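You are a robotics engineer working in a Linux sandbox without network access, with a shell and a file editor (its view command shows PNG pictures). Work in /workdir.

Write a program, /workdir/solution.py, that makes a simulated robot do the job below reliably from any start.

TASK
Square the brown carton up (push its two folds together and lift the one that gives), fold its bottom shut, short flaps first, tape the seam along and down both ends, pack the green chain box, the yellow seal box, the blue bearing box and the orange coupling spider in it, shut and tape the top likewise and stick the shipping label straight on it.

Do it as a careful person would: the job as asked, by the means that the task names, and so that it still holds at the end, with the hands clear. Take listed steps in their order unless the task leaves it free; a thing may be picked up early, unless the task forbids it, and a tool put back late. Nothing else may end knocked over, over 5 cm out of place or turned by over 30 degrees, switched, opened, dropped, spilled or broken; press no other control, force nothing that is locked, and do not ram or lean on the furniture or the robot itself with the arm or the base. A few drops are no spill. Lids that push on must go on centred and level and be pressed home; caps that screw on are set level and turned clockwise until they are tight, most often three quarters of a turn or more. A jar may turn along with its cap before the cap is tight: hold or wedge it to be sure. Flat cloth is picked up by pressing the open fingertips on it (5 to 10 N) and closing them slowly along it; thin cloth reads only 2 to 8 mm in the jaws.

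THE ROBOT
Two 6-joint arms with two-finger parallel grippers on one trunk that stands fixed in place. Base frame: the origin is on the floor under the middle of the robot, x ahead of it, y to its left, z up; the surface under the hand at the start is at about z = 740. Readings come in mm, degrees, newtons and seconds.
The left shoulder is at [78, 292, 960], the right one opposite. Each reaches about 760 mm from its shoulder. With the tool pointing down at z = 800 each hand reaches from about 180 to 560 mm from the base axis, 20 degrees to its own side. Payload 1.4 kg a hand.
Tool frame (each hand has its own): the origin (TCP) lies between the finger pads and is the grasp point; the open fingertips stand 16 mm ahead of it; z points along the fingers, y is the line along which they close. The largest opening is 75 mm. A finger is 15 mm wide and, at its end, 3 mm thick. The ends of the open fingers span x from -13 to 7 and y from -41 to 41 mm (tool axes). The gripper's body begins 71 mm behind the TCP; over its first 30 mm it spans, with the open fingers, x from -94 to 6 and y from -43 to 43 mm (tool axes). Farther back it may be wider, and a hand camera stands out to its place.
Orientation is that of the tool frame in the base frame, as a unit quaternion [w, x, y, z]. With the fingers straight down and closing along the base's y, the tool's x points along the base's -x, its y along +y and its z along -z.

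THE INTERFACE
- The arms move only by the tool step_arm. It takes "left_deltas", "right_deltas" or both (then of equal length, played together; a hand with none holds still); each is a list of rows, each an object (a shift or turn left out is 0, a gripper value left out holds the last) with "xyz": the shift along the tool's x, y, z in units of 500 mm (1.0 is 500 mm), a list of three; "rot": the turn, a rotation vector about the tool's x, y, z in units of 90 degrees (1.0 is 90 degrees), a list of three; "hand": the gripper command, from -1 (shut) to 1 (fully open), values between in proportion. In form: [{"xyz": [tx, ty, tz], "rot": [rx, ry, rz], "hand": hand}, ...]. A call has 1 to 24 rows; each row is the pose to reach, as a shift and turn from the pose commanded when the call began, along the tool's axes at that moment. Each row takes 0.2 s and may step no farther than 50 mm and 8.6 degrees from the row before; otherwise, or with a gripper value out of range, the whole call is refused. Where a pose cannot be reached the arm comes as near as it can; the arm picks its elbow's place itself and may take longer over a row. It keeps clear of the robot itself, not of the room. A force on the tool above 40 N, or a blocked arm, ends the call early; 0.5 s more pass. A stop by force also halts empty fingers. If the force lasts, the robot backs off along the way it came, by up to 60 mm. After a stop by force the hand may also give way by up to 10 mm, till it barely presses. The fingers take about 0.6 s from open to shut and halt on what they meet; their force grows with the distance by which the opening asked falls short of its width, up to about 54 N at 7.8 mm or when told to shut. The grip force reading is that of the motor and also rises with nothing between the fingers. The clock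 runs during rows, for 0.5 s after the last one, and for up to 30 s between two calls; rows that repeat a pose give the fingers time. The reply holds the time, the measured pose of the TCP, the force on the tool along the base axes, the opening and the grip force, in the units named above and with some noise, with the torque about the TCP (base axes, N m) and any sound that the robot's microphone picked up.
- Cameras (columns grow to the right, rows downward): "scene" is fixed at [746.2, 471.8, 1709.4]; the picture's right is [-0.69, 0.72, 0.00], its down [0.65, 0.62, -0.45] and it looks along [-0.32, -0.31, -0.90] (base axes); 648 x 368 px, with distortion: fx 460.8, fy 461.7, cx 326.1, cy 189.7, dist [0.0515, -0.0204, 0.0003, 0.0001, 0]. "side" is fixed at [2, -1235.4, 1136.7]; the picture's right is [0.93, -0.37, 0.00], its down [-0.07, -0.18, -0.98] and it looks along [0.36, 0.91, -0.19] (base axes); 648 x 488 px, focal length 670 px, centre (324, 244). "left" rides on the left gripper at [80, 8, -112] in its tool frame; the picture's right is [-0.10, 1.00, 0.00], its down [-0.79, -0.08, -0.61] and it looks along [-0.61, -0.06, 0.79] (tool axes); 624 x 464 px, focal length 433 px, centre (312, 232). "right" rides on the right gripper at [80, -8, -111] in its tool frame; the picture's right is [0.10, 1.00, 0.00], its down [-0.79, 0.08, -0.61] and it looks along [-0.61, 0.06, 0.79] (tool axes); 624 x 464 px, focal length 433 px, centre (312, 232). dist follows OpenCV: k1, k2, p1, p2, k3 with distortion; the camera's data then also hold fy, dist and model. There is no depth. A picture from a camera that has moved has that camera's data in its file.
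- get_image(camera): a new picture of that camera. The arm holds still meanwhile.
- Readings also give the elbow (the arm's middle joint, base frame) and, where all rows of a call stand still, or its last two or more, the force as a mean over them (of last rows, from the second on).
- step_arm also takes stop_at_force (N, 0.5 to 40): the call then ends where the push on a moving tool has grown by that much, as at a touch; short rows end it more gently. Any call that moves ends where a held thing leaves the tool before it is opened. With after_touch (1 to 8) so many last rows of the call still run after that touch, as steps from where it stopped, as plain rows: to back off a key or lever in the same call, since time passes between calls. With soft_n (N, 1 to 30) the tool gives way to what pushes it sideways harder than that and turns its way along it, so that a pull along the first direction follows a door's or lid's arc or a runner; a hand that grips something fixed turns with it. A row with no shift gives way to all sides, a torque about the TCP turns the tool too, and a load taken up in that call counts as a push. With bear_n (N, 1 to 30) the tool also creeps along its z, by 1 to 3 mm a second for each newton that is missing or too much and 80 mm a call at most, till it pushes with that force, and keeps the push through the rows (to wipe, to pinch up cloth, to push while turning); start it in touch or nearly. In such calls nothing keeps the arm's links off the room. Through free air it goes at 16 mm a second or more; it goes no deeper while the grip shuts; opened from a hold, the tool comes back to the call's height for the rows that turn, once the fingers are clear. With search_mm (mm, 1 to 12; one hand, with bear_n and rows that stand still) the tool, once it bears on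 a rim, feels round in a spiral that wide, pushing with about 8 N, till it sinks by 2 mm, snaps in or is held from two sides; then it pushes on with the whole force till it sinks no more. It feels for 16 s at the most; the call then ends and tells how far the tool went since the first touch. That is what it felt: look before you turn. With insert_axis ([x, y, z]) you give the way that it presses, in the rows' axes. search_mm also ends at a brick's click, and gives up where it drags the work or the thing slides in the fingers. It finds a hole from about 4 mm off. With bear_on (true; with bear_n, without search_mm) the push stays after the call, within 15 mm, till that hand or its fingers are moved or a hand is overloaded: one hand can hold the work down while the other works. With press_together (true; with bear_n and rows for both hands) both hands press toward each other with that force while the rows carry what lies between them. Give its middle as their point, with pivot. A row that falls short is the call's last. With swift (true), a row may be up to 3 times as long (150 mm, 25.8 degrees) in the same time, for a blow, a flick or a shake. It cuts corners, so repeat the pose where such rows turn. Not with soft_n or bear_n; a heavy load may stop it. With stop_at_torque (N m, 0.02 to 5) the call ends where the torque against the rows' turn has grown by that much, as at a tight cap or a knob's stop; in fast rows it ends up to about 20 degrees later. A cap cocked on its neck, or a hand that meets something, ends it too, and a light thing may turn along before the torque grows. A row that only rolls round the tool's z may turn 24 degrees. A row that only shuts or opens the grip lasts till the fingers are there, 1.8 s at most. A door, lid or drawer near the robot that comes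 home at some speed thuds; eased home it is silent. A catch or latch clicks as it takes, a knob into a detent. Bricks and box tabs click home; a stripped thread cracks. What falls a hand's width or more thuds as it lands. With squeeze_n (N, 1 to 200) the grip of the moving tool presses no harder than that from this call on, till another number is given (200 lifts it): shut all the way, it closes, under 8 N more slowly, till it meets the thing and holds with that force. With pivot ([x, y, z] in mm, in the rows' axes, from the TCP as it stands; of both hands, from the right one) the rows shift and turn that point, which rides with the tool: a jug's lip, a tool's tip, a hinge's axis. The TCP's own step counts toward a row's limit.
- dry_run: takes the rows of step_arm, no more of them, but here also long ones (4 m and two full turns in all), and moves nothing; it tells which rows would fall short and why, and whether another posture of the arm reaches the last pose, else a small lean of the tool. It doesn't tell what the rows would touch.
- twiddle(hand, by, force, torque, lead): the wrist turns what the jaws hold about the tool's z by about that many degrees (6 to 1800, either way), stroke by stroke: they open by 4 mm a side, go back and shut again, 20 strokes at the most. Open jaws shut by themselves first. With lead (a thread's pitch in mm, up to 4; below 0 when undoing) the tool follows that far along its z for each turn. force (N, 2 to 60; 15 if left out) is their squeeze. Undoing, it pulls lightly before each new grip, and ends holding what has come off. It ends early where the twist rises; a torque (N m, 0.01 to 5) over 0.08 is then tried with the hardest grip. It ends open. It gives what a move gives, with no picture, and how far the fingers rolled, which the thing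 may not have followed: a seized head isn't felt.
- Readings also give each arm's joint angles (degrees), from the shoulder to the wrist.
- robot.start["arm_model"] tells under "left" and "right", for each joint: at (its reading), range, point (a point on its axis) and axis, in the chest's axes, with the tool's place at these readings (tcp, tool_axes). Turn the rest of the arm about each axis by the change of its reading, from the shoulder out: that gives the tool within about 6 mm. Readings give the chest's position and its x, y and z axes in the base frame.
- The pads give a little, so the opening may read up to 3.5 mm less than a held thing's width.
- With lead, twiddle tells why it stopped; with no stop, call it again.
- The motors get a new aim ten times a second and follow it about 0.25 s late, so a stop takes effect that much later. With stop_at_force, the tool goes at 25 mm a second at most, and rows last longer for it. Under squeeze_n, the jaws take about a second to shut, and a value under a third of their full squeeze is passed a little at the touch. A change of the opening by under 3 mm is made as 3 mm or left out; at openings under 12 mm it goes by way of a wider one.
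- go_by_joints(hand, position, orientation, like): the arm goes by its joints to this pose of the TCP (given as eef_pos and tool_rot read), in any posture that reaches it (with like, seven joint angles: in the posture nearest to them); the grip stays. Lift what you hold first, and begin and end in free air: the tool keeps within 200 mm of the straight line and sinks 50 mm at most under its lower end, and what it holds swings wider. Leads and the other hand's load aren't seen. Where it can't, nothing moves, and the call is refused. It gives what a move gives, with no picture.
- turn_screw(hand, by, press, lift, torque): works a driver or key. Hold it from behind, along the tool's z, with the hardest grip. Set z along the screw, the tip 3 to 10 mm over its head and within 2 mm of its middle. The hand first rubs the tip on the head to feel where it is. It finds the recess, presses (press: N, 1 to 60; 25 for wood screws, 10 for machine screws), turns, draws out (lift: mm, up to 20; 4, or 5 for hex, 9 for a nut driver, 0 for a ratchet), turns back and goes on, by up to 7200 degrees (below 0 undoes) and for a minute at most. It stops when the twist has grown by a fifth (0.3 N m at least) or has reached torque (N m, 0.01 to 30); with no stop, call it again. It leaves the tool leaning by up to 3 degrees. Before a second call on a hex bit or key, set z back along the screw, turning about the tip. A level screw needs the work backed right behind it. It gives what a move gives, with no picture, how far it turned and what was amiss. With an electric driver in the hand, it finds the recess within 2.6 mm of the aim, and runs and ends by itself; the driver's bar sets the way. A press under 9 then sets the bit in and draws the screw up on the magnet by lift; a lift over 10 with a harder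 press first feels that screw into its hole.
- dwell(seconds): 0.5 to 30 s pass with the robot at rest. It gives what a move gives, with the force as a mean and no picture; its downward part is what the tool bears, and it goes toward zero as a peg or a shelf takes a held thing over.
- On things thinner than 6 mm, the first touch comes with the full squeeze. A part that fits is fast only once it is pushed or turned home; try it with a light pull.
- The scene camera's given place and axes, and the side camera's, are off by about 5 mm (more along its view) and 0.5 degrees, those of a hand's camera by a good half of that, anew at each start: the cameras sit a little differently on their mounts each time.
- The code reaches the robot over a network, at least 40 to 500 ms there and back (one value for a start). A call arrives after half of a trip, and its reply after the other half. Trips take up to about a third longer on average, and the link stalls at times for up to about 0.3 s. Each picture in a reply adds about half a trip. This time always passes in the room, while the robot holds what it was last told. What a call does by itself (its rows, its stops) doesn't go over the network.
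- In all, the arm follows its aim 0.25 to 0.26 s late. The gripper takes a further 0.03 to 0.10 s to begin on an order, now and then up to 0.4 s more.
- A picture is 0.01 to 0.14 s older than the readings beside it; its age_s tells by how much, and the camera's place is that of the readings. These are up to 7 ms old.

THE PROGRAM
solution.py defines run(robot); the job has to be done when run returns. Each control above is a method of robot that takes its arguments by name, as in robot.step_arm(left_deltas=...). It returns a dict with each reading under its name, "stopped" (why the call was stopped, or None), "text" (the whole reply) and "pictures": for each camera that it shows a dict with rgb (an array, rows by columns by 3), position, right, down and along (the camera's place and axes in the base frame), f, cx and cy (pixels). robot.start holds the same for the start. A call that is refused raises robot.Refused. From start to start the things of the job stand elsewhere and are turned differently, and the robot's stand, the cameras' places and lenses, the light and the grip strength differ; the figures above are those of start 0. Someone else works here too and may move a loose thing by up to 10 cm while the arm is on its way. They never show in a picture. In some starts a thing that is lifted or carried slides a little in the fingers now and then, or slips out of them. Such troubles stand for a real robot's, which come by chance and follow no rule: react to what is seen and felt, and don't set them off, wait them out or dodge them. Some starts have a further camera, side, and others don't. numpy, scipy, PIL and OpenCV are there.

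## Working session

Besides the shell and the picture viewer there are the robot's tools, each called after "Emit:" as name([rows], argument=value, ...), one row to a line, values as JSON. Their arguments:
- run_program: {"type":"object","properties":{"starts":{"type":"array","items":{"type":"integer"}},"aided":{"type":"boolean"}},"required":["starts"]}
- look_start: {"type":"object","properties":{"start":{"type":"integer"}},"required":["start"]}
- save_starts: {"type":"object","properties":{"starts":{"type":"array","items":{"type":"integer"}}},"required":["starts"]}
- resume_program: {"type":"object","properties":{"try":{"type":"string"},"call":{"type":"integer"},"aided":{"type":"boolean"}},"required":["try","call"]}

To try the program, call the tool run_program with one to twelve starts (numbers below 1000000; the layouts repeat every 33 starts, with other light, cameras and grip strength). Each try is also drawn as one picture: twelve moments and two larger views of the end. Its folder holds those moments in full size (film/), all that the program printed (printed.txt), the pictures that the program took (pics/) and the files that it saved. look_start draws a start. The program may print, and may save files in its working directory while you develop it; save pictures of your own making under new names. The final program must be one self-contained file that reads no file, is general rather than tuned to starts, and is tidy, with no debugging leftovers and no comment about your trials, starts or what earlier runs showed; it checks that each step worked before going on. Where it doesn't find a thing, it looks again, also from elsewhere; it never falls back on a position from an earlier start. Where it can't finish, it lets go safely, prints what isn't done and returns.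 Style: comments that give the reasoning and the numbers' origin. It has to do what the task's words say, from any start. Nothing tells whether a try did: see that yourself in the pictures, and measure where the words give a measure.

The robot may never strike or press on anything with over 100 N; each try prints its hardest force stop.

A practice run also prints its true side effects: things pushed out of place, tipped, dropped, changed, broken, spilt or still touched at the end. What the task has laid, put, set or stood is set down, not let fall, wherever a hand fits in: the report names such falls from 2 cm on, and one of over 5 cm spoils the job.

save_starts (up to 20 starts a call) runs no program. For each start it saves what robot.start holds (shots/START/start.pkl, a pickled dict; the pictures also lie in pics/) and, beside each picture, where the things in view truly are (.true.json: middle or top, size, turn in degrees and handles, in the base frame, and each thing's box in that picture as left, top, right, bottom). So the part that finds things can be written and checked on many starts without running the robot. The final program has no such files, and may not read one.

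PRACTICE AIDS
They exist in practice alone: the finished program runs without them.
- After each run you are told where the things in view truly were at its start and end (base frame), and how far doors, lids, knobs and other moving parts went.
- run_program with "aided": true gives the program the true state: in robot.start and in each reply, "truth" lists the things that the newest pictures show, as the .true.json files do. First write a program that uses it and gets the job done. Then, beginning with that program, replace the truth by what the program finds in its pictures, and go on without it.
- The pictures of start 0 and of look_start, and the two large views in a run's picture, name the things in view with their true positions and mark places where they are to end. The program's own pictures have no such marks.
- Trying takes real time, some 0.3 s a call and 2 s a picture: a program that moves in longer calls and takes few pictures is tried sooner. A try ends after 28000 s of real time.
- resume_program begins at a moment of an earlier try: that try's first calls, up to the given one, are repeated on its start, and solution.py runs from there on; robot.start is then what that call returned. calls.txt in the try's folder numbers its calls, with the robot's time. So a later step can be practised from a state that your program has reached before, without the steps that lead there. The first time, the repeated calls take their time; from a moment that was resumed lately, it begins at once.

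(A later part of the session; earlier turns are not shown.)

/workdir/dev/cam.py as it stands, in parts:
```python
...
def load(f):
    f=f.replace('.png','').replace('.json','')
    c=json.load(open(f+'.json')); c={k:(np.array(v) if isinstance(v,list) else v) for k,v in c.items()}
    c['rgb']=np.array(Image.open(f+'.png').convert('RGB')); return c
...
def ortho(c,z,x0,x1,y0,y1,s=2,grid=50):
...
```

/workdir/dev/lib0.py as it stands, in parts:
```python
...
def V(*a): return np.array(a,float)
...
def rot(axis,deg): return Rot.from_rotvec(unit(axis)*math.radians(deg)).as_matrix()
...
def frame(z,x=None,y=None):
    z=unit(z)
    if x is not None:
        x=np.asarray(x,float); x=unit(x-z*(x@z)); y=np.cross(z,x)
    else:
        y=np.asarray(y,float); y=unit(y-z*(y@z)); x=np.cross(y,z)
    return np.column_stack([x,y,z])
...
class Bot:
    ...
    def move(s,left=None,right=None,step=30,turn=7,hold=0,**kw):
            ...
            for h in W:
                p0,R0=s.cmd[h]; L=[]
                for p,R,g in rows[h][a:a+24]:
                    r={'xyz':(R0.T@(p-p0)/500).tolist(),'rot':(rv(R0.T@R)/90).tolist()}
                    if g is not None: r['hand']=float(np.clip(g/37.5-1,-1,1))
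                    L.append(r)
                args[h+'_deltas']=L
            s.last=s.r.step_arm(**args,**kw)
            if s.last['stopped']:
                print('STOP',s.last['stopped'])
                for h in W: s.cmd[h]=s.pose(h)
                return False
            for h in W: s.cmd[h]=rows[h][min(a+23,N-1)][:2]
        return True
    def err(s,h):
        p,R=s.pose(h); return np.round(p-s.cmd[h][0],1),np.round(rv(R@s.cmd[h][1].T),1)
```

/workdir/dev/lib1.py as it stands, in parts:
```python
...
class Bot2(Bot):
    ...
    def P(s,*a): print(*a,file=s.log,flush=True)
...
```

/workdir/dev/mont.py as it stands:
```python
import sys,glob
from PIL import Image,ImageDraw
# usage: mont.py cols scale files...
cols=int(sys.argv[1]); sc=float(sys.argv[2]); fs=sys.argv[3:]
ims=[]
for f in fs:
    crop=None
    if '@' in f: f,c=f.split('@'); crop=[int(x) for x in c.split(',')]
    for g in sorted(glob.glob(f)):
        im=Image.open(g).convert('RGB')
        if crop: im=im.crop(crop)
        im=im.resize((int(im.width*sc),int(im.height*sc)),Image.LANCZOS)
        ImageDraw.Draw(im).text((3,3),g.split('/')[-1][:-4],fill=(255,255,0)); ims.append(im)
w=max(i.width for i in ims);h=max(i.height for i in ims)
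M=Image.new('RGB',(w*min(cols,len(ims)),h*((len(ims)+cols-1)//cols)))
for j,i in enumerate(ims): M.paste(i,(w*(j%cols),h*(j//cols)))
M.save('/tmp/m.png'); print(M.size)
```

View /tmp/m.png

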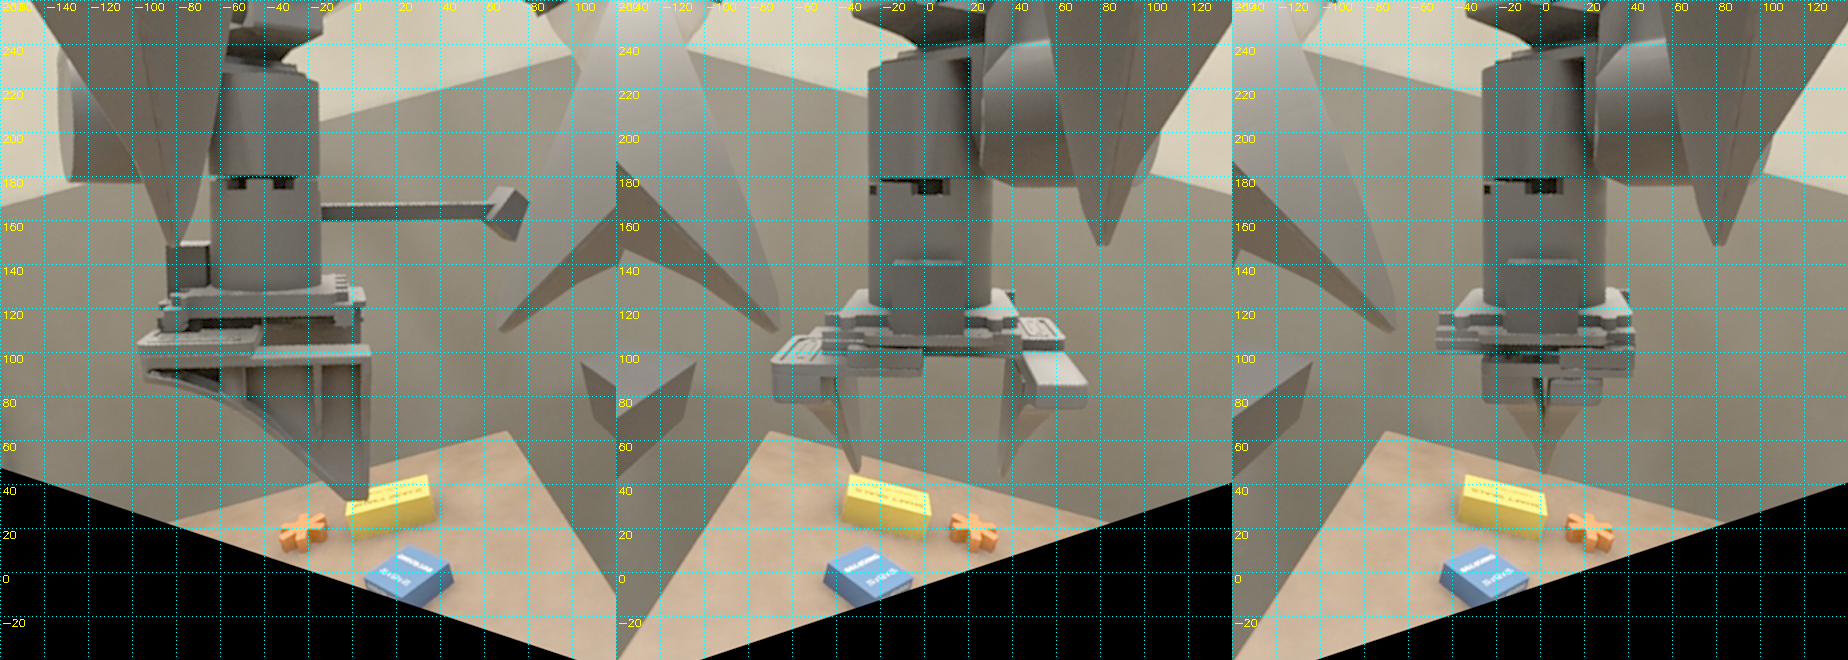

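```bash
cd /workdir
python3 -c "
import sys; sys.path.insert(0,'dev')
from cam import *
ims=[]
for s in range(33):
    c=load(f'shots/{s}/pics/000_scene'); im=ortho(c,740,150,900,-600,680,0.36,100)
    im=np.ascontiguousarray(im); cv2.putText(im,str(s),(5,40),0,.8,(0,0,255),2); ims.append(im)
ims+=[ims[0]*0]*2
Image.fromarray(np.vstack([np.hstack(ims[i*7:i*7+7]) for i in range(3)])).save('/tmp/m.png')
Image.fromarray(np.vstack([np.hstack(ims[i*7:i*7+7]) for i in range(3,5)])).save('/tmp/m2.png')"
```

```text
(no output)
```

View /tmp/m.png

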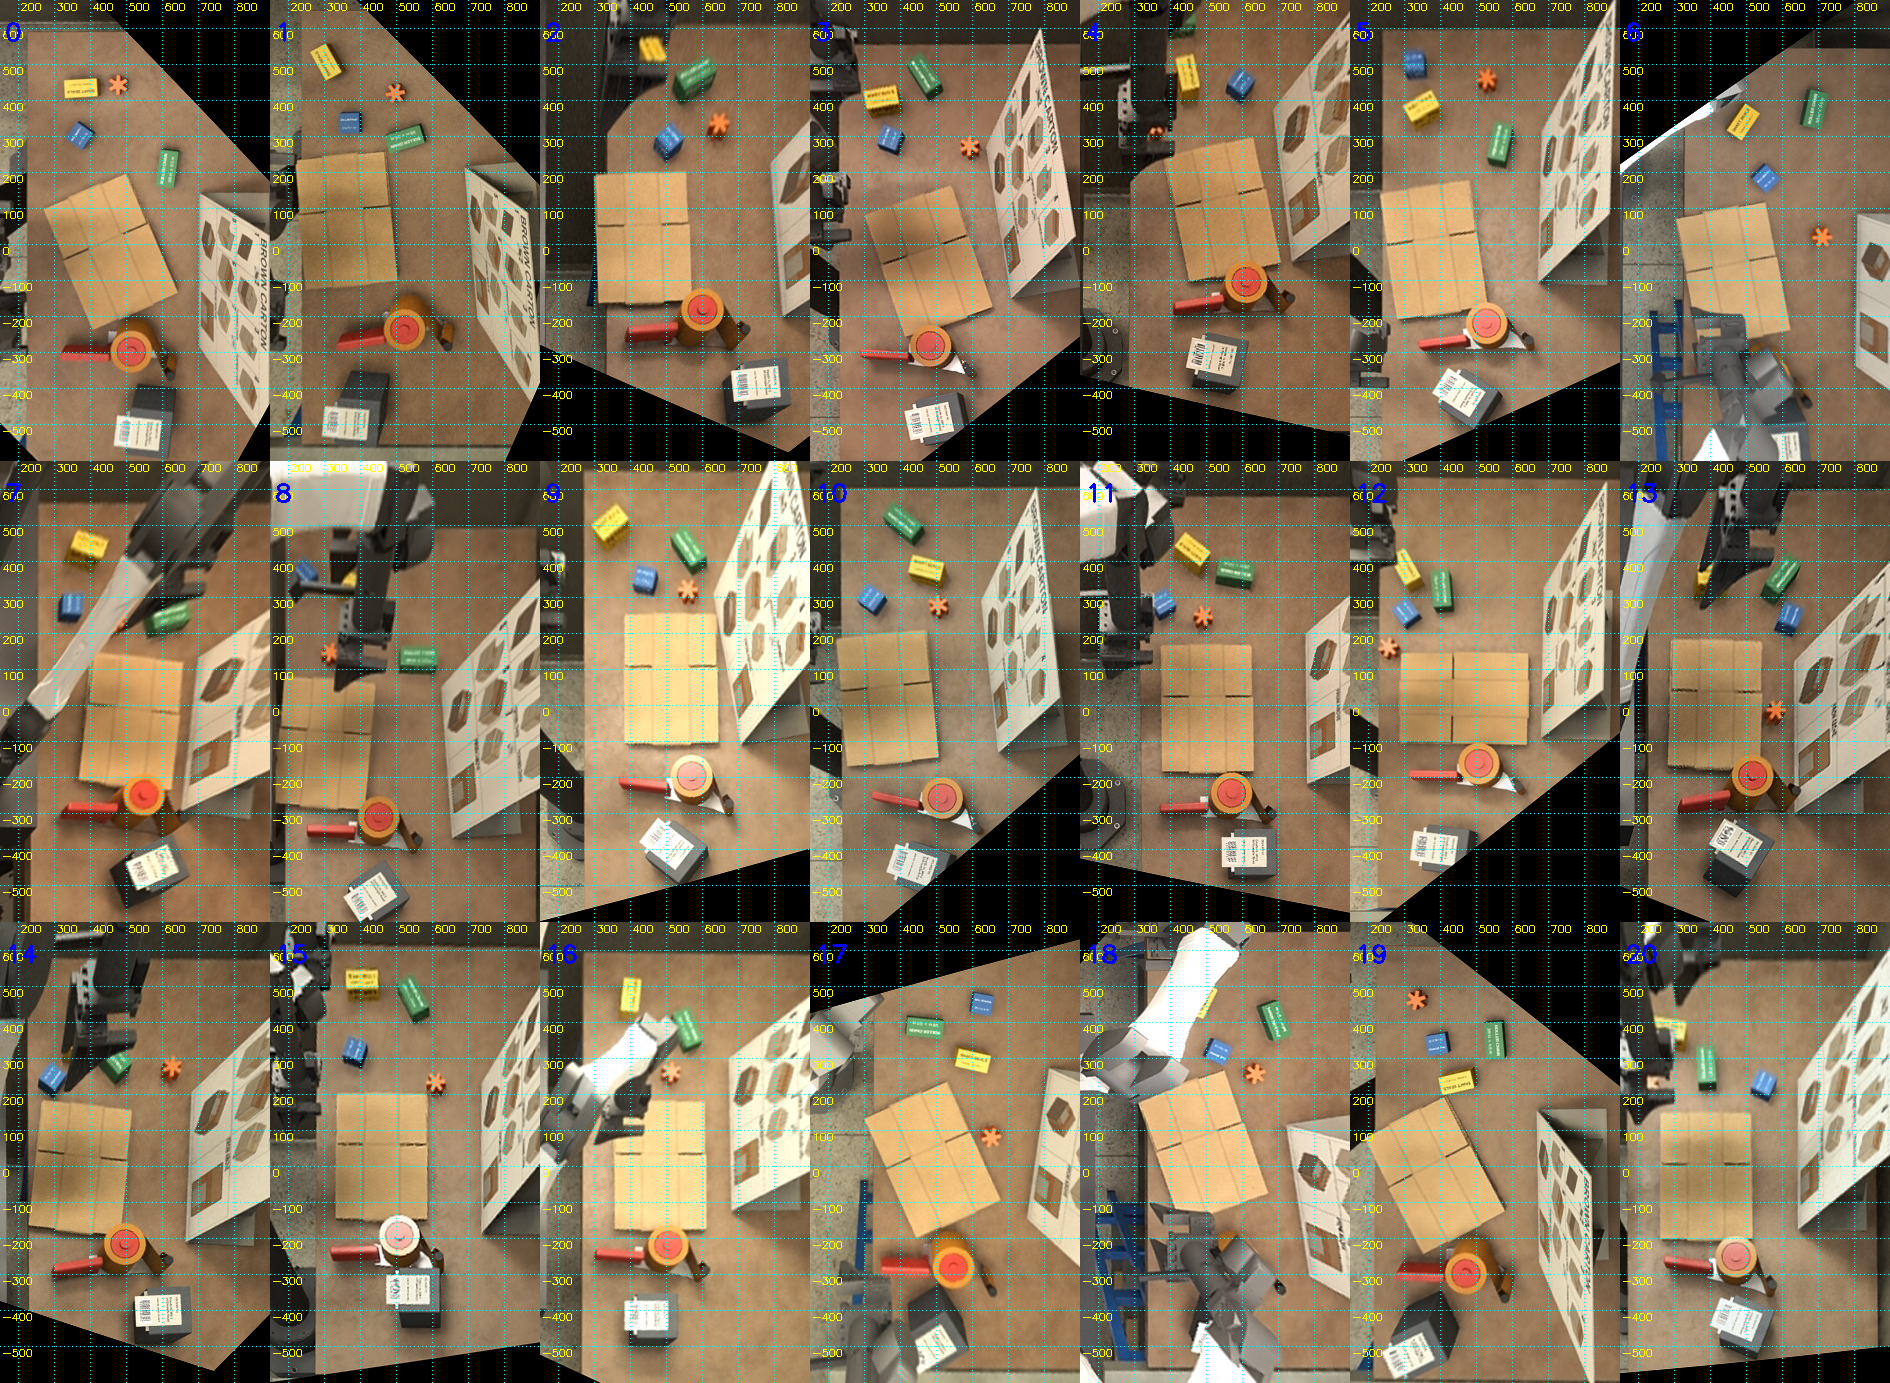

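View /tmp/m2.png

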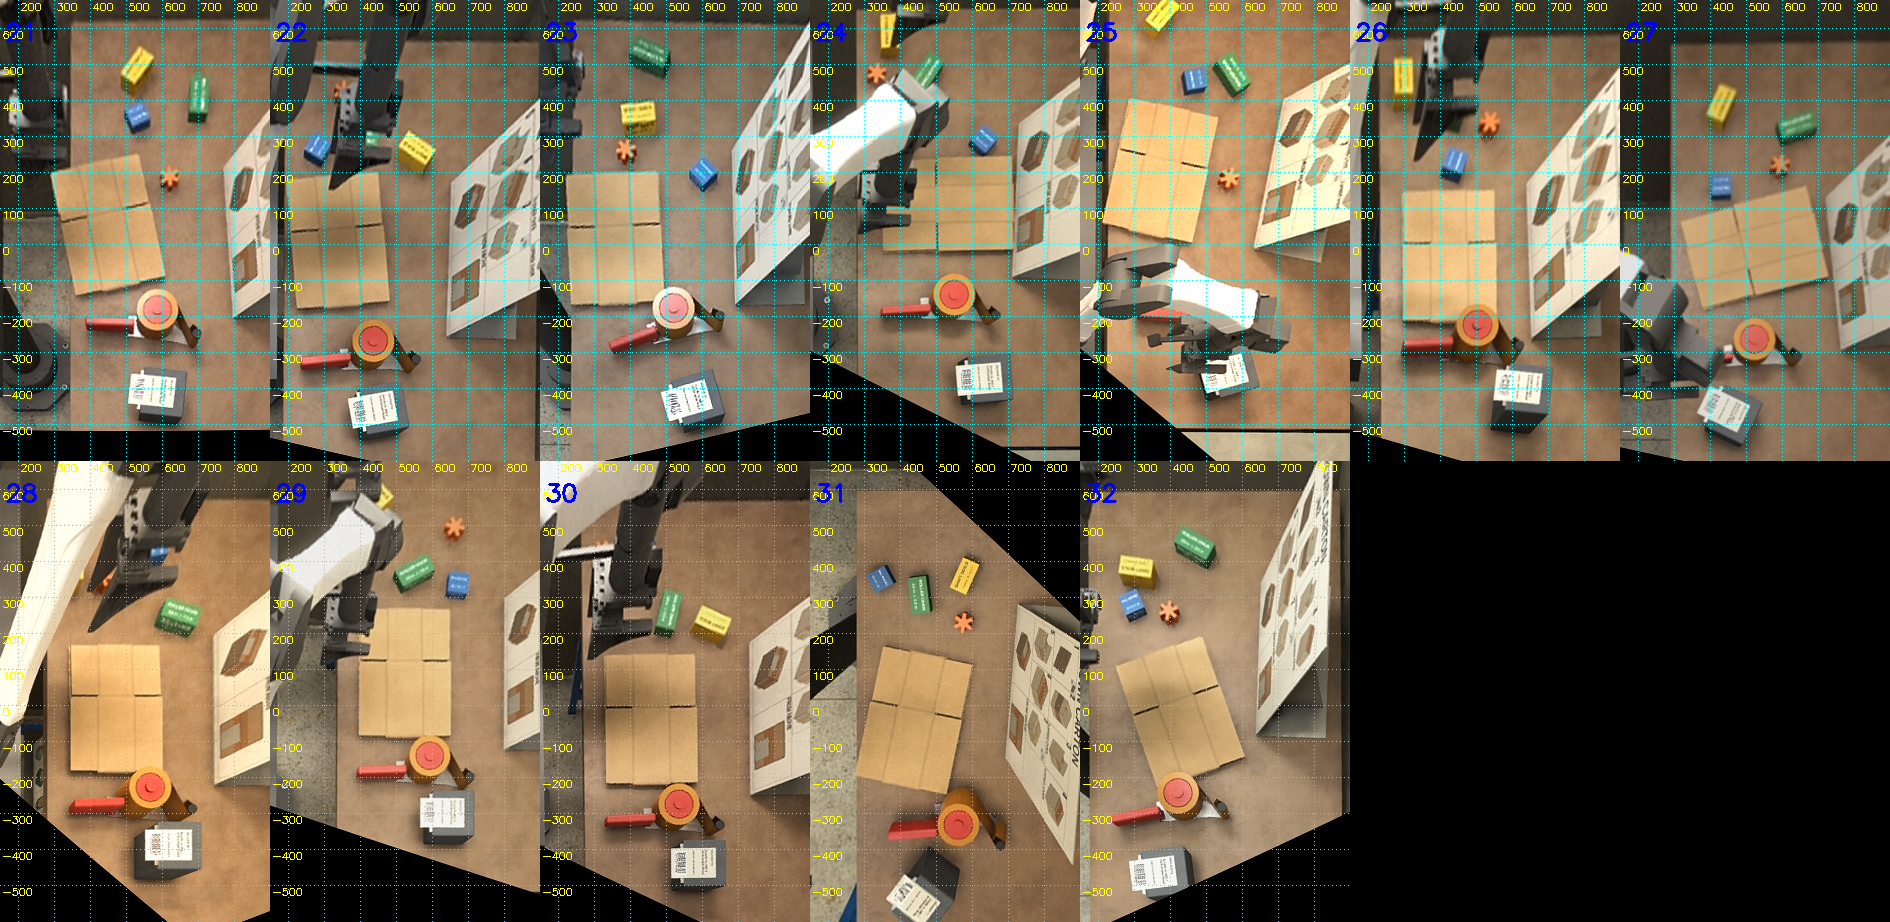

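```bash
cd /workdir
python3 - <<'EOF'
s=open('dev/lib0.py').read()
s=s.replace("""            if s.last['stopped']:
                print('STOP',s.last['stopped'])
""","""            far=[k for k in s.last if 'out of reach' in k]
            if far: s.P('  REACH',[(k[:5],s.last[k]) for k in far])
            if s.last['stopped'] or far:
                if s.last['stopped']: s.P('  STOP',s.last['stopped'])
""")
open('dev/lib0.py','w').write(s)
s=open('dev/lib1.py').read()
s+='''    def truth(s,cams=('scene',)):
        T={}
        for c in cams:
            r=s.r.get_image(camera=c)
            for t in r.get('truth',[]): T[t['name']]=t
        s.T=T; return T
    def rep(s,tag,cams=('scene',),hands=('left','right')):
        T=s.truth(cams); o=f"[{s.last['time_s']:.0f}s] {tag}:"
        c=T.get('brown carton')
        if c: o+=f" C{[int(x) for x in c['centre']]} yaw{c['yaw']:.0f} tilt{c['tilt']}"
        for n,t in T.items():
            if 'now' in t: o+=' '+''.join(w[0] for w in n.split()[2:])+f"={t['now']:.0f}"
        for h in hands:
            o+=f" | {h[0].upper()} e{s.err(h)[0].round().astype(int).tolist()} F{np.round(s.last[h+'_force']).astype(int).tolist()} g{s.last[h+'_grip_width']:.0f}"
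        s.P(o.replace(', ',','))
np.set_printoptions(precision=1,suppress=True,linewidth=200)
def T0(robot,name):
    return [t for t in robot.start['truth'] if t['name']==name][0]
'''
open('dev/lib1.py','w').write(s)
EOF
cat > dev/b.sh <<'EOF'
#!/bin/bash
cd /workdir; cat dev/lib0.py dev/lib1.py $1 > solution.py; python3 -c "import ast;ast.parse(open('solution.py').read())"
EOF
chmod +x dev/b.sh; cat > dev/e1.py <<'EOF'
Z=V(0,0,1)
def run(robot):
    b=Bot2(robot); c=T0(robot,'brown carton'); C=V(*c['centre']); C[2]=740
    ex=rot(Z,c['yaw'])@V(1,0,0); ey=np.cross(Z,ex)
    W=lambda x,y,z:C+ex*x+ey*y+Z*z
    # left: closed, camera towards robot, leaning away
    def RL(t): return frame(ex*math.sin(math.radians(t))-Z*math.cos(math.radians(t)),x=-ey)
    def RR(t): return frame(-ex*math.sin(math.radians(t))-Z*math.cos(math.radians(t)),x=-ey)
    def tip(p,R,off=0): return p-R@V(0,off,16)
    Rl=RL(25); Rr=RR(45); sg=np.sign(Rr[2,1]); g=24
    low=-sg*g/2
    b.move(left=(tip(W(-125,0,80),Rl),Rl,0),right=(tip(W(275,0,80),Rr,low),Rr,g))
    b.move(left=(tip(W(-115,0,15),Rl),Rl,0),right=(tip(W(275,0,15),Rr,low),Rr,g),hold=2); b.rep('above')
    b.move(left=(tip(W(-115,0,-4),Rl),Rl,0),right=(tip(W(275,0,-4),Rr,low),Rr,g),step=5,hold=2); b.rep('down',('scene','right','left'))
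    b.move(left=(tip(W(-108,0,-3),Rl),Rl,0),right=(tip(W(240,0,-2),Rr,low),Rr,g),step=5,hold=2); b.rep('push',('scene','right','left'))
    for th in (10,20,40,60,90,100):
        t=math.radians(th); corner=W(105+150*math.cos(t),0,3+150*math.sin(t))
        Rl=RL(25+th*0.25)
        b.move(left=(tip(W(-108,0,-1),Rl),Rl,0),right=(corner+Rr[:,2]*(-2),Rr,g+th*0.15),step=10,hold=2); b.rep(f'th{th}',('scene','side'))
    b.move(right=(b.cmd['right'][0]+ex*80+Z*30,Rr),step=10,hold=2); b.rep('released',('scene','side'))
    b.last=robot.dwell(seconds=5); b.rep('5s')
    b.last=robot.dwell(seconds=25); b.rep('30s')
EOF
dev/b.sh dev/e1.py
```

```text
(no output)
```

Emit:
run_program(starts=[1], aided=true)

```text
start 1: the program ran to its end; ended at 58 s after 36 calls; force stops 0; side effects: sp carton is still touched; picture: runs/005_start1/film.png
truly, at the start (base frame, mm): brown carton middle [352.0, 144.0, 742.0], turned -84.0 degrees; green chain box middle [525.0, 297.0, 752.0], turned -163.0 degrees; brown carton inside top [307.0, 140.0, 818.0], turned -84.0 degrees; yellow seal box middle [315.0, 507.0, 755.0], turned 119.0 degrees; blue bearing box middle [373.0, 340.0, 750.0], turned 1.0 degrees; orange coupling spider middle [498.0, 421.0, 749.0], turned 128.0 degrees; shipping label middle [388.0, -412.0, 815.0], turned -95.0 degrees; brown carton back bottom flap middle [278.0, -14.0, 751.0], turned to 0.0 degrees (shut 90.0, open 0.0); brown carton right bottom flap middle [285.0, -43.0, 744.0], turned to -0.0 degrees (shut 90.0, open 0.0); brown carton back wall middle [366.0, -5.0, 751.0], turned to 178.0 degrees (shut 90.0, open 0.0); brown carton front bottom flap middle [263.0, 136.0, 742.0], turned to 0.0 degrees (shut 90.0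, open 0.0); brown carton right wall middle [369.0, -35.0, 744.0], turned to 2.0 degrees (shut 90.0, open 0.0); brown carton left bottom flap middle [264.0, 166.0, 748.0], turned to 0.0 degrees (shut 90.0, open 0.0); brown carton left wall middle [349.0, 174.0, 748.0], turned to 2.0 degrees (shut 90.0, open 0.0); brown carton back top flap middle [455.0, 4.0, 751.0], turned to 0.0 degrees (shut 90.0, open 0.0); brown carton right top flap middle [454.0, -27.0, 744.0], turned to -0.0 degrees (shut 90.0, open 0.0)
truly, at the end (base frame, mm): brown carton middle [352.0, 146.0, 742.0], turned -85.0 degrees; green chain box middle [525.0, 297.0, 752.0], turned -163.0 degrees; brown carton inside top [307.0, 142.0, 818.0], turned -85.0 degrees; yellow seal box middle [315.0, 507.0, 755.0], turned 119.0 degrees; blue bearing box middle [373.0, 340.0, 750.0], turned 1.0 degrees; orange coupling spider middle [498.0, 421.0, 749.0], turned 128.0 degrees; shipping label middle [388.0, -412.0, 815.0], turned -95.0 degrees; brown carton left wall middle [349.0, 176.0, 748.0], turned to 2.0 degrees (shut 90.0, open 0.0); brown carton left bottom flap middle [264.0, 168.0, 748.0], turned to 0.0 degrees (shut 90.0, open 0.0); brown carton left top flap middle [434.0, 183.0, 748.0], turned to 0.0 degrees (shut 90.0, open 0.0); brown carton front bottom flap middle [263.0, 138.0, 742.0], turned to 0.0 degrees (shut 90.0, open 0.0); brown carton front top flap middle [440.0, 154.0, 742.0], turned to 0.0 degrees (shut 90.0, open 0.0); brown carton back wall middle [366.0, -4.0, 751.0], turned to 178.0 degrees (shut 90.0, open 0.0); brown carton right wall middle [368.0, -34.0, 744.0], turned to 2.0 degrees (shut 90.0, open 0.0); brown carton back top flap middle [454.0, 5.0, 751.0],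 turned to 0.0 degrees (shut 90.0, open 0.0); brown carton back bottom flap middle [277.0, -12.0, 751.0], turned to 0.0 degrees (shut 90.0, open 0.0)
truly, parts that move: brown carton back bottom flap turns from 90 (shut) to 0 (open) degrees: 0 at the start, 0 to 0 on the way, 0 at the end; brown carton right bottom flap turns from 90 (shut) to 0 (open) degrees: -0 at the start, -0 to -0 on the way, -0 at the end; brown carton back wall turns from 90 (shut) to 0 (open) degrees: 178 at the start, 178 to 178 on the way, 178 at the end; brown carton front bottom flap turns from 90 (shut) to 0 (open) degrees: 0 at the start, 0 to 0 on the way, 0 at the end; brown carton right wall turns from 90 (shut) to 0 (open) degrees: 2 at the start, 2 to 2 on the way, 2 at the end; brown carton left bottom flap turns from 90 (shut) to 0 (open) degrees: 0 at the start, 0 to 0 on the way, 0 at the end; brown carton left wall turns from 90 (shut) to 0 (open) degrees: 2 at the start, 2 to 2 on the way, 2 at the end; brown carton back top flap turns from 90 (shut) to 0 (open) degrees: 0 at the start, 0 to 0 on the way, 0 at the end
```

```bash
cd /workdir; R=runs/005_start1; cat $R/log.txt; ls $R/pics/*png | xargs -n1 basename | tr '\n' ' '; python3 dev/mont.py 3 0.8 "$R/pics/00[3-9]_[rl]*.png" "$R/pics/01[0-2]_[rl]*.png" "$R/pics/01[0-9]_side.png"
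```

```text
[4s] above: C[352,144,742] yaw-84 tilt0 lw=2 rw=2 lbf=0 ltf=0 bw=178 rtf=-0 rbf=-0 fbf=0 ftf=0 | L e[0,2,2] F[-1,0,0] g0 | R e[-1,-1,0] F[1,0,1] g24
[6s] down: C[352,144,742] yaw-84 tilt0 lw=2 rw=2 lbf=0 ltf=0 bw=178 rtf=-0 rbf=-0 fbf=0 ftf=0 | L e[0,2,4] F[-1,5,11] g0 | R e[-1,0,8] F[0,-8,13] g24
[9s] push: C[351,150,742] yaw-85 tilt0 rw=2 lw=2 bw=178 rtf=-0 rbf=-0 lbf=0 ltf=0 btf=0 bbf=0 | L e[-1,8,3] F[1,11,20] g0 | R e[2,-4,6] F[2,-9,13] g24
[11s] th10: C[351,150,742] yaw-85 tilt0 rw=2 lw=2 bw=178 rtf=-0 rbf=-0 lbf=0 ltf=0 btf=0 bbf=0 | L e[-1,8,2] F[0,8,13] g0 | R e[-1,1,-1] F[2,0,-2] g24
[13s] th20: C[351,150,742] yaw-85 tilt0 rw=2 lw=2 bw=178 rtf=-0 rbf=-0 lbf=0 ltf=0 btf=0 bbf=0 | L e[-1,8,2] F[0,7,13] g0 | R e[0,0,-2] F[-1,0,0] g28
[16s] th40: C[351,150,742] yaw-85 tilt0 lw=2 rw=2 bw=178 lbf=0 ltf=0 rtf=-0 rbf=-0 btf=0 bbf=0 | L e[-2,8,2] F[0,10,16] g0 | R e[0,0,-1] F[1,0,0] g30
[18s] th60: C[351,150,742] yaw-85 tilt0 lw=2 lbf=0 ltf=0 bw=178 rw=2 fbf=0 ftf=0 rtf=-0 btf=0 | L e[-1,6,3] F[0,8,11] g0 | R e[0,1,-1] F[0,0,-1] g34
[21s] th90: C[352,147,742] yaw-85 tilt0 lw=2 lbf=0 ltf=0 bw=178 fbf=0 ftf=0 rw=2 btf=0 bbf=0 | L e[-1,1,4] F[0,4,7] g0 | R e[-1,0,1] F[-2,-1,0] g37
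[23s] th100: C[352,146,742] yaw-85 tilt0 lw=2 lbf=0 ltf=0 fbf=0 ftf=0 bw=178 rw=2 btf=0 bbf=0 | L e[-1,0,4] F[-1,3,5] g0 | R e[-1,1,1] F[-1,0,0] g37
[26s] released: C[352,146,742] yaw-85 tilt0 lw=2 lbf=0 ltf=0 fbf=0 ftf=0 bw=178 rw=2 btf=0 bbf=0 | L e[-1,0,4] F[-1,4,5] g0 | R e[1,0,-2] F[1,0,-1] g37
[32s] 5s: C[352,146,742] yaw-85 tilt0 lw=2 lbf=0 ltf=0 fbf=0 ftf=0 bw=178 rw=2 btf=0 bbf=0 | L e[-1,0,4] F[0,3,5] g0 | R e[1,0,-2] F[1,1,-1] g37
[58s] 30s: C[352,146,742] yaw-85 tilt0 lw=2 lbf=0 ltf=0 fbf=0 ftf=0 bw=178 rw=2 btf=0 bbf=0 | L e[-1,0,4] F[0,2,5] g0 | R e[1,0,-2] F[1,2,0] g37
000_left.png 000_right.png 000_scene.png 000_side.png 003_scene.png 005_scene.png 006_right.png 007_left.png 009_scene.png 010_right.png 011_left.png 013_scene.png 014_side.png 016_scene.png 017_side.png 019_scene.png 020_side.png 022_scene.png 023_side.png 025_scene.png 026_side.png 028_scene.png 029_side.png 031_scene.png 032_side.png 035_scene.png 038_scene.png (1554, 780)
```

View /tmp/m.png

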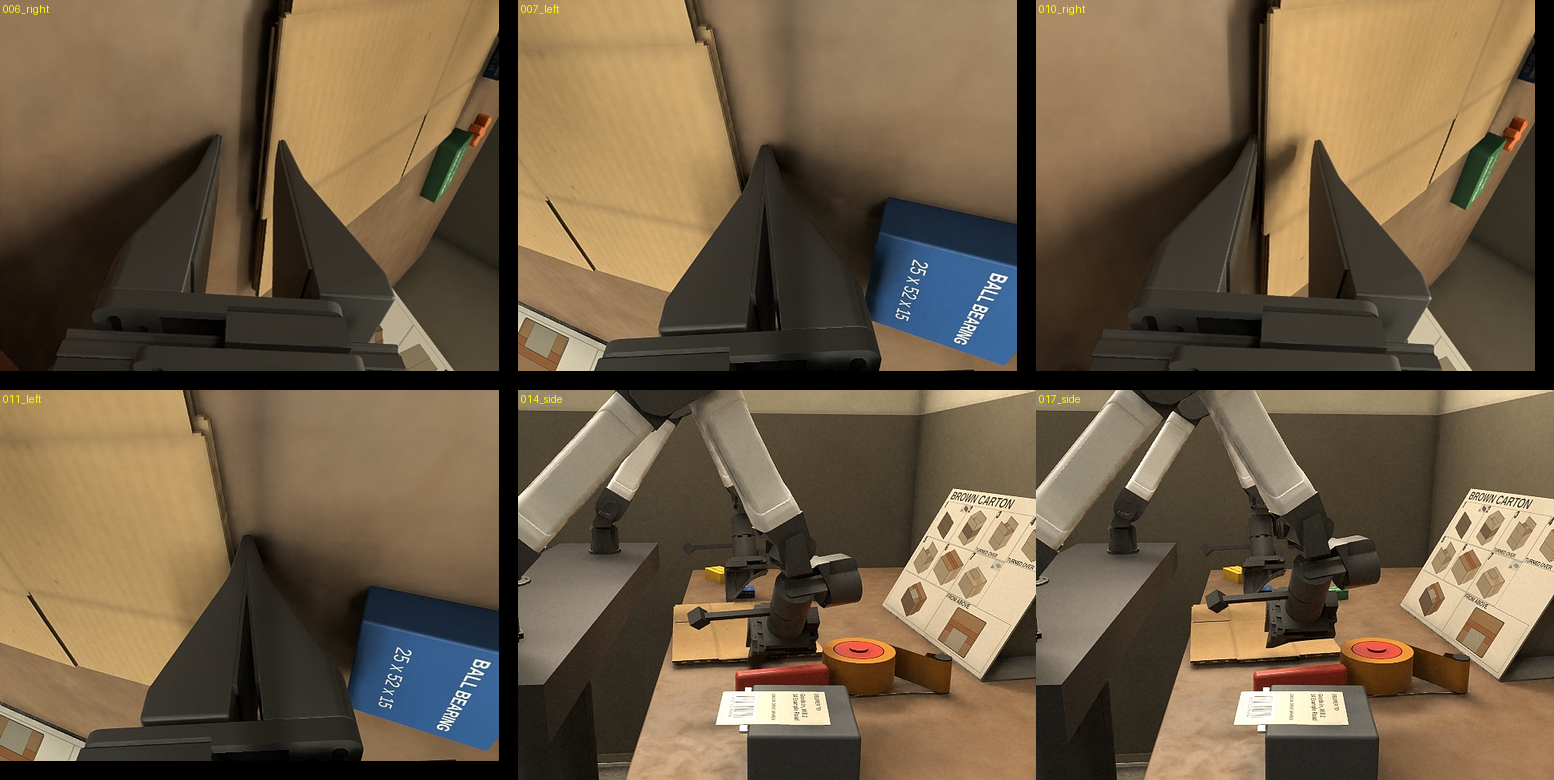

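```bash
cd /workdir; python3 - <<'EOF'
s=open('dev/e1.py').read()
a=s.index("    b.move(left=(tip(W(-115,0,-4)"); e=s.index("    b.move(right=(b.cmd['right'][0]+ex*80")
s=s[:a]+'''    b.move(left=(tip(W(-110,0,-2),Rl),Rl,0),right=(tip(W(265,0,2),Rr,low),Rr,g),step=5,hold=2); b.rep('down')
    for x in (240,230,220):
        b.move(left=(tip(W(-103,0,-2),Rl),Rl,0),right=(tip(W(x,0,2),Rr,low),Rr,g),step=5,hold=2); b.rep(f'push{x}',('scene','right'))
    for th in (10,20,40,60,90,100):
        t=math.radians(th); corner=W(105+150*math.cos(t),0,3+150*math.sin(t))
        Rl=RL(25+th*0.25)
        b.move(left=(tip(W(-103,0,-1),Rl),Rl,0),right=(corner-ex*(22-th*0.15)-Z*3,Rr,g+th*0.15),step=10,hold=2); b.rep(f'th{th}',('scene','right'))
'''+s[e:]
open('dev/e1.py','w').write(s)
EOF
dev/b.sh dev/e1.py
```

```text
(no output)
```

Emit:
run_program(starts=[1], aided=true)

```text
start 1: the program ran to its end; ended at 60 s after 39 calls; force stops 2, the hardest at 49 N; side effects: none; picture: runs/006_start1/film.png
truly, at the start (base frame, mm): brown carton middle [352.0, 144.0, 742.0], turned -84.0 degrees; green chain box middle [525.0, 297.0, 752.0], turned -163.0 degrees; brown carton inside top [307.0, 140.0, 818.0], turned -84.0 degrees; yellow seal box middle [315.0, 507.0, 755.0], turned 119.0 degrees; blue bearing box middle [373.0, 340.0, 750.0], turned 1.0 degrees; orange coupling spider middle [498.0, 421.0, 749.0], turned 128.0 degrees; shipping label middle [388.0, -412.0, 815.0], turned -95.0 degrees; brown carton back bottom flap middle [278.0, -14.0, 751.0], turned to 0.0 degrees (shut 90.0, open 0.0); brown carton right bottom flap middle [285.0, -43.0, 744.0], turned to -0.0 degrees (shut 90.0, open 0.0); brown carton back wall middle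 [366.0, -5.0, 751.0], turned to 178.0 degrees (shut 90.0, open 0.0); brown carton front bottom flap middle [263.0, 136.0, 742.0], turned to 0.0 degrees (shut 90.0, open 0.0); brown carton right wall middle [369.0, -35.0, 744.0], turned to 2.0 degrees (shut 90.0, open 0.0); brown carton left bottom flap middle [264.0, 166.0, 748.0], turned to 0.0 degrees (shut 90.0, open 0.0); brown carton left wall middle [349.0, 174.0, 748.0], turned to 2.0 degrees (shut 90.0, open 0.0); brown carton back top flap middle [455.0, 4.0, 751.0], turned to 0.0 degrees (shut 90.0, open 0.0); brown carton right top flap middle [454.0, -27.0, 744.0], turned to -0.0 degrees (shut 90.0, open 0.0)
truly, at the end (base frame, mm): brown carton middle [346.0, 152.0, 742.0], turned -85.0 degrees; green chain box middle [525.0, 297.0, 752.0], turned -163.0 degrees; brown carton inside top [302.0, 148.0, 818.0], turned -85.0 degrees; yellow seal box middle [315.0, 507.0, 755.0], turned 119.0 degrees; blue bearing box middle [373.0, 340.0, 750.0], turned 1.0 degrees; orange coupling spider middle [498.0, 421.0, 749.0], turned 128.0 degrees; shipping label middle [388.0, -412.0, 815.0], turned -95.0 degrees; brown carton left wall middle [344.0, 182.0, 748.0], turned to 2.0 degrees (shut 90.0, open 0.0); brown carton left top flap middle [428.0, 189.0, 748.0], turned to 0.2 degrees (shut 90.0, open 0.0); brown carton left bottom flap middle [259.0, 174.0, 748.0], turned to 0.2 degrees (shut 90.0, open 0.0); brown carton front top flap middle [435.0, 159.0, 742.0], turned to 0.0 degrees (shut 90.0, open 0.0); brown carton front bottom flap middle [258.0, 144.0, 742.0], turned to 0.0 degrees (shut 90.0, open 0.0); brown carton right wall middle [361.0, -28.0, 744.0], turned to 2.0 degrees (shut 90.0, open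 0.0); brown carton back wall middle [359.0, 2.0, 751.0], turned to 178.0 degrees (shut 90.0, open 0.0); brown carton right top flap middle [446.0, -21.0, 744.0], turned to -0.0 degrees (shut 90.0, open 0.0); brown carton right bottom flap middle [277.0, -35.0, 744.0], turned to -0.1 degrees (shut 90.0, open 0.0)
truly, parts that move: brown carton back bottom flap turns from 90 (shut) to 0 (open) degrees: 0 at the start, 0 to 0 on the way, 0 at the end; brown carton right bottom flap turns from 90 (shut) to 0 (open) degrees: -0 at the start, -0.1 to -0 on the way, -0.1 at the end; brown carton back wall turns from 90 (shut) to 0 (open) degrees: 178 at the start, 178 to 178 on the way, 178 at the end; brown carton front bottom flap turns from 90 (shut) to 0 (open) degrees: 0 at the start, 0 to 0 on the way, 0 at the end; brown carton right wall turns from 90 (shut) to 0 (open) degrees: 2 at the start, 2 to 2 on the way, 2 at the end; brown carton left bottom flap turns from 90 (shut) to 0 (open) degrees: 0 at the start, 0 to 0.2 on the way, 0.2 at the end; brown carton left wall turns from 90 (shut) to 0 (open) degrees: 2 at the start, 2 to 2 on the way, 2 at the end; brown carton back top flap turns from 90 (shut) to 0 (open) degrees: 0 at the start, 0 to 0 on the way, 0 at the end
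```

```bash
cd /workdir; R=$(ls -d runs/* | tail -1); cat $R/log.txt; python3 dev/mont.py 5 0.55 "$R/pics/00[1-9]_right.png" "$R/pics/0[1-9]?_right.png" $(ls $R/pics/*scene.png | tail -6)
```

```text
[4s] above: C[352,144,742] yaw-84 tilt0 lw=2 rw=2 lbf=0 ltf=0 bw=178 rtf=-0 rbf=-0 fbf=0 ftf=0 | L e[0,2,2] F[0,0,0] g0 | R e[-1,-1,0] F[-1,0,1] g24
[6s] down: C[352,144,742] yaw-84 tilt0 lw=2 rw=2 bw=178 lbf=0 ltf=0 rtf=-0 rbf=-0 fbf=0 btf=0 | L e[-1,2,3] F[-1,4,7] g0 | R e[0,-3,3] F[0,-6,8] g24
[8s] push240: C[351,151,742] yaw-85 tilt0 rw=2 lw=2 bw=178 rtf=-0 rbf=-0 lbf=0 ltf=0 btf=0 bbf=0 | L e[-2,8,2] F[2,9,16] g0 | R e[1,-2,3] F[1,-6,9] g24
[10s] push230: C[351,152,744] yaw-85 tilt1 rw=2 lw=2 bw=178 rtf=-0 rbf=-0 lbf=0 ltf=0 btf=0 bbf=0 | L e[-2,8,2] F[2,10,16] g0 | R e[1,-5,2] F[0,-11,11] g24
[12s] push220: C[351,152,744] yaw-85 tilt1 rw=2 lw=2 bw=178 rtf=-0 rbf=-0 lbf=0 ltf=0 btf=0 bbf=0 | L e[-2,8,2] F[0,10,17] g0 | R e[1,-12,2] F[3,-25,16] g24
[14s] th10: C[351,152,745] yaw-85 tilt2 rw=2 lw=2 bw=178 rtf=-0 rbf=-0 lbf=0 ltf=0 btf=0 bbf=0 | L e[-2,8,2] F[0,8,14] g0 | R e[2,-1,1] F[-1,-5,2] g28
[16s] th20: C[350,152,751] yaw-85 tilt5 rw=2 lw=2 bw=178 rtf=-0 rbf=-0 lbf=0 ltf=0 btf=0 bbf=0 | L e[-2,8,2] F[0,10,17] g0 | R e[1,-4,-5] F[2,-6,0] g28
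[19s] th40: C[349,154,765] yaw-85 tilt13 rw=2 lw=2 bw=178 rtf=-0 rbf=-0 lbf=0 ltf=0 btf=0 bbf=0 | L e[-2,9,2] F[0,12,20] g0 | R e[-1,-11,-8] F[1,-9,1] g30
[21s] th60: C[349,159,780] yaw-85 tilt21 rw=2 bw=178 lw=2 rtf=-0 rbf=-0 btf=0 bbf=0 lbf=0 ltf=0 | L e[-2,9,2] F[0,16,20] g0 | R e[-2,-13,-5] F[1,-16,7] g34
  STOP stopped in row 7 (right hand): the force on the tool passed its limit at 46 N (the readings are from after the stop); the commanded pose is now the measured one
[23s] th90: C[348,164,789] yaw-86 tilt27 rw=2 bw=178 lw=2 rtf=-0 rbf=-0 btf=0 bbf=0 lbf=0 ltf=0 | L e[0,0,0] F[1,9,10] g0 | R e[0,0,0] F[3,-6,5] g38
  STOP stopped in row 5 (right hand): the force on the tool passed its limit at 49 N (the readings are from after the stop); the commanded pose is now the measured one
[25s] th100: C[347,166,791] yaw-85 tilt28 rw=2 bw=178 rtf=-0 lw=2 rbf=-0 btf=0 bbf=0 lbf=0 ltf=0 | L e[0,0,0] F[0,7,6] g0 | R e[0,0,0] F[4,-7,7] g38
[28s] released: C[346,152,742] yaw-85 tilt0 lw=2 ltf=0 lbf=0 ftf=0 fbf=0 rw=2 bw=178 rtf=-0 rbf=-0 | L e[0,0,0] F[0,4,3] g0 | R e[-2,3,-5] F[-1,0,-1] g40
[34s] 5s: C[346,152,742] yaw-85 tilt0 lw=2 ltf=0 lbf=0 ftf=0 fbf=0 rw=2 bw=178 rtf=-0 rbf=-0 | L e[0,0,0] F[2,4,3] g0 | R e[-2,3,-5] F[0,0,-1] g40
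[60s] 30s: C[346,152,742] yaw-85 tilt0 lw=2 ltf=0 lbf=0 ftf=0 fbf=0 rw=2 bw=178 rtf=-0 rbf=-0 | L e[0,0,0] F[1,5,3] g0 | R e[-2,3,-5] F[1,1,-2] g40
(1780, 765)
```

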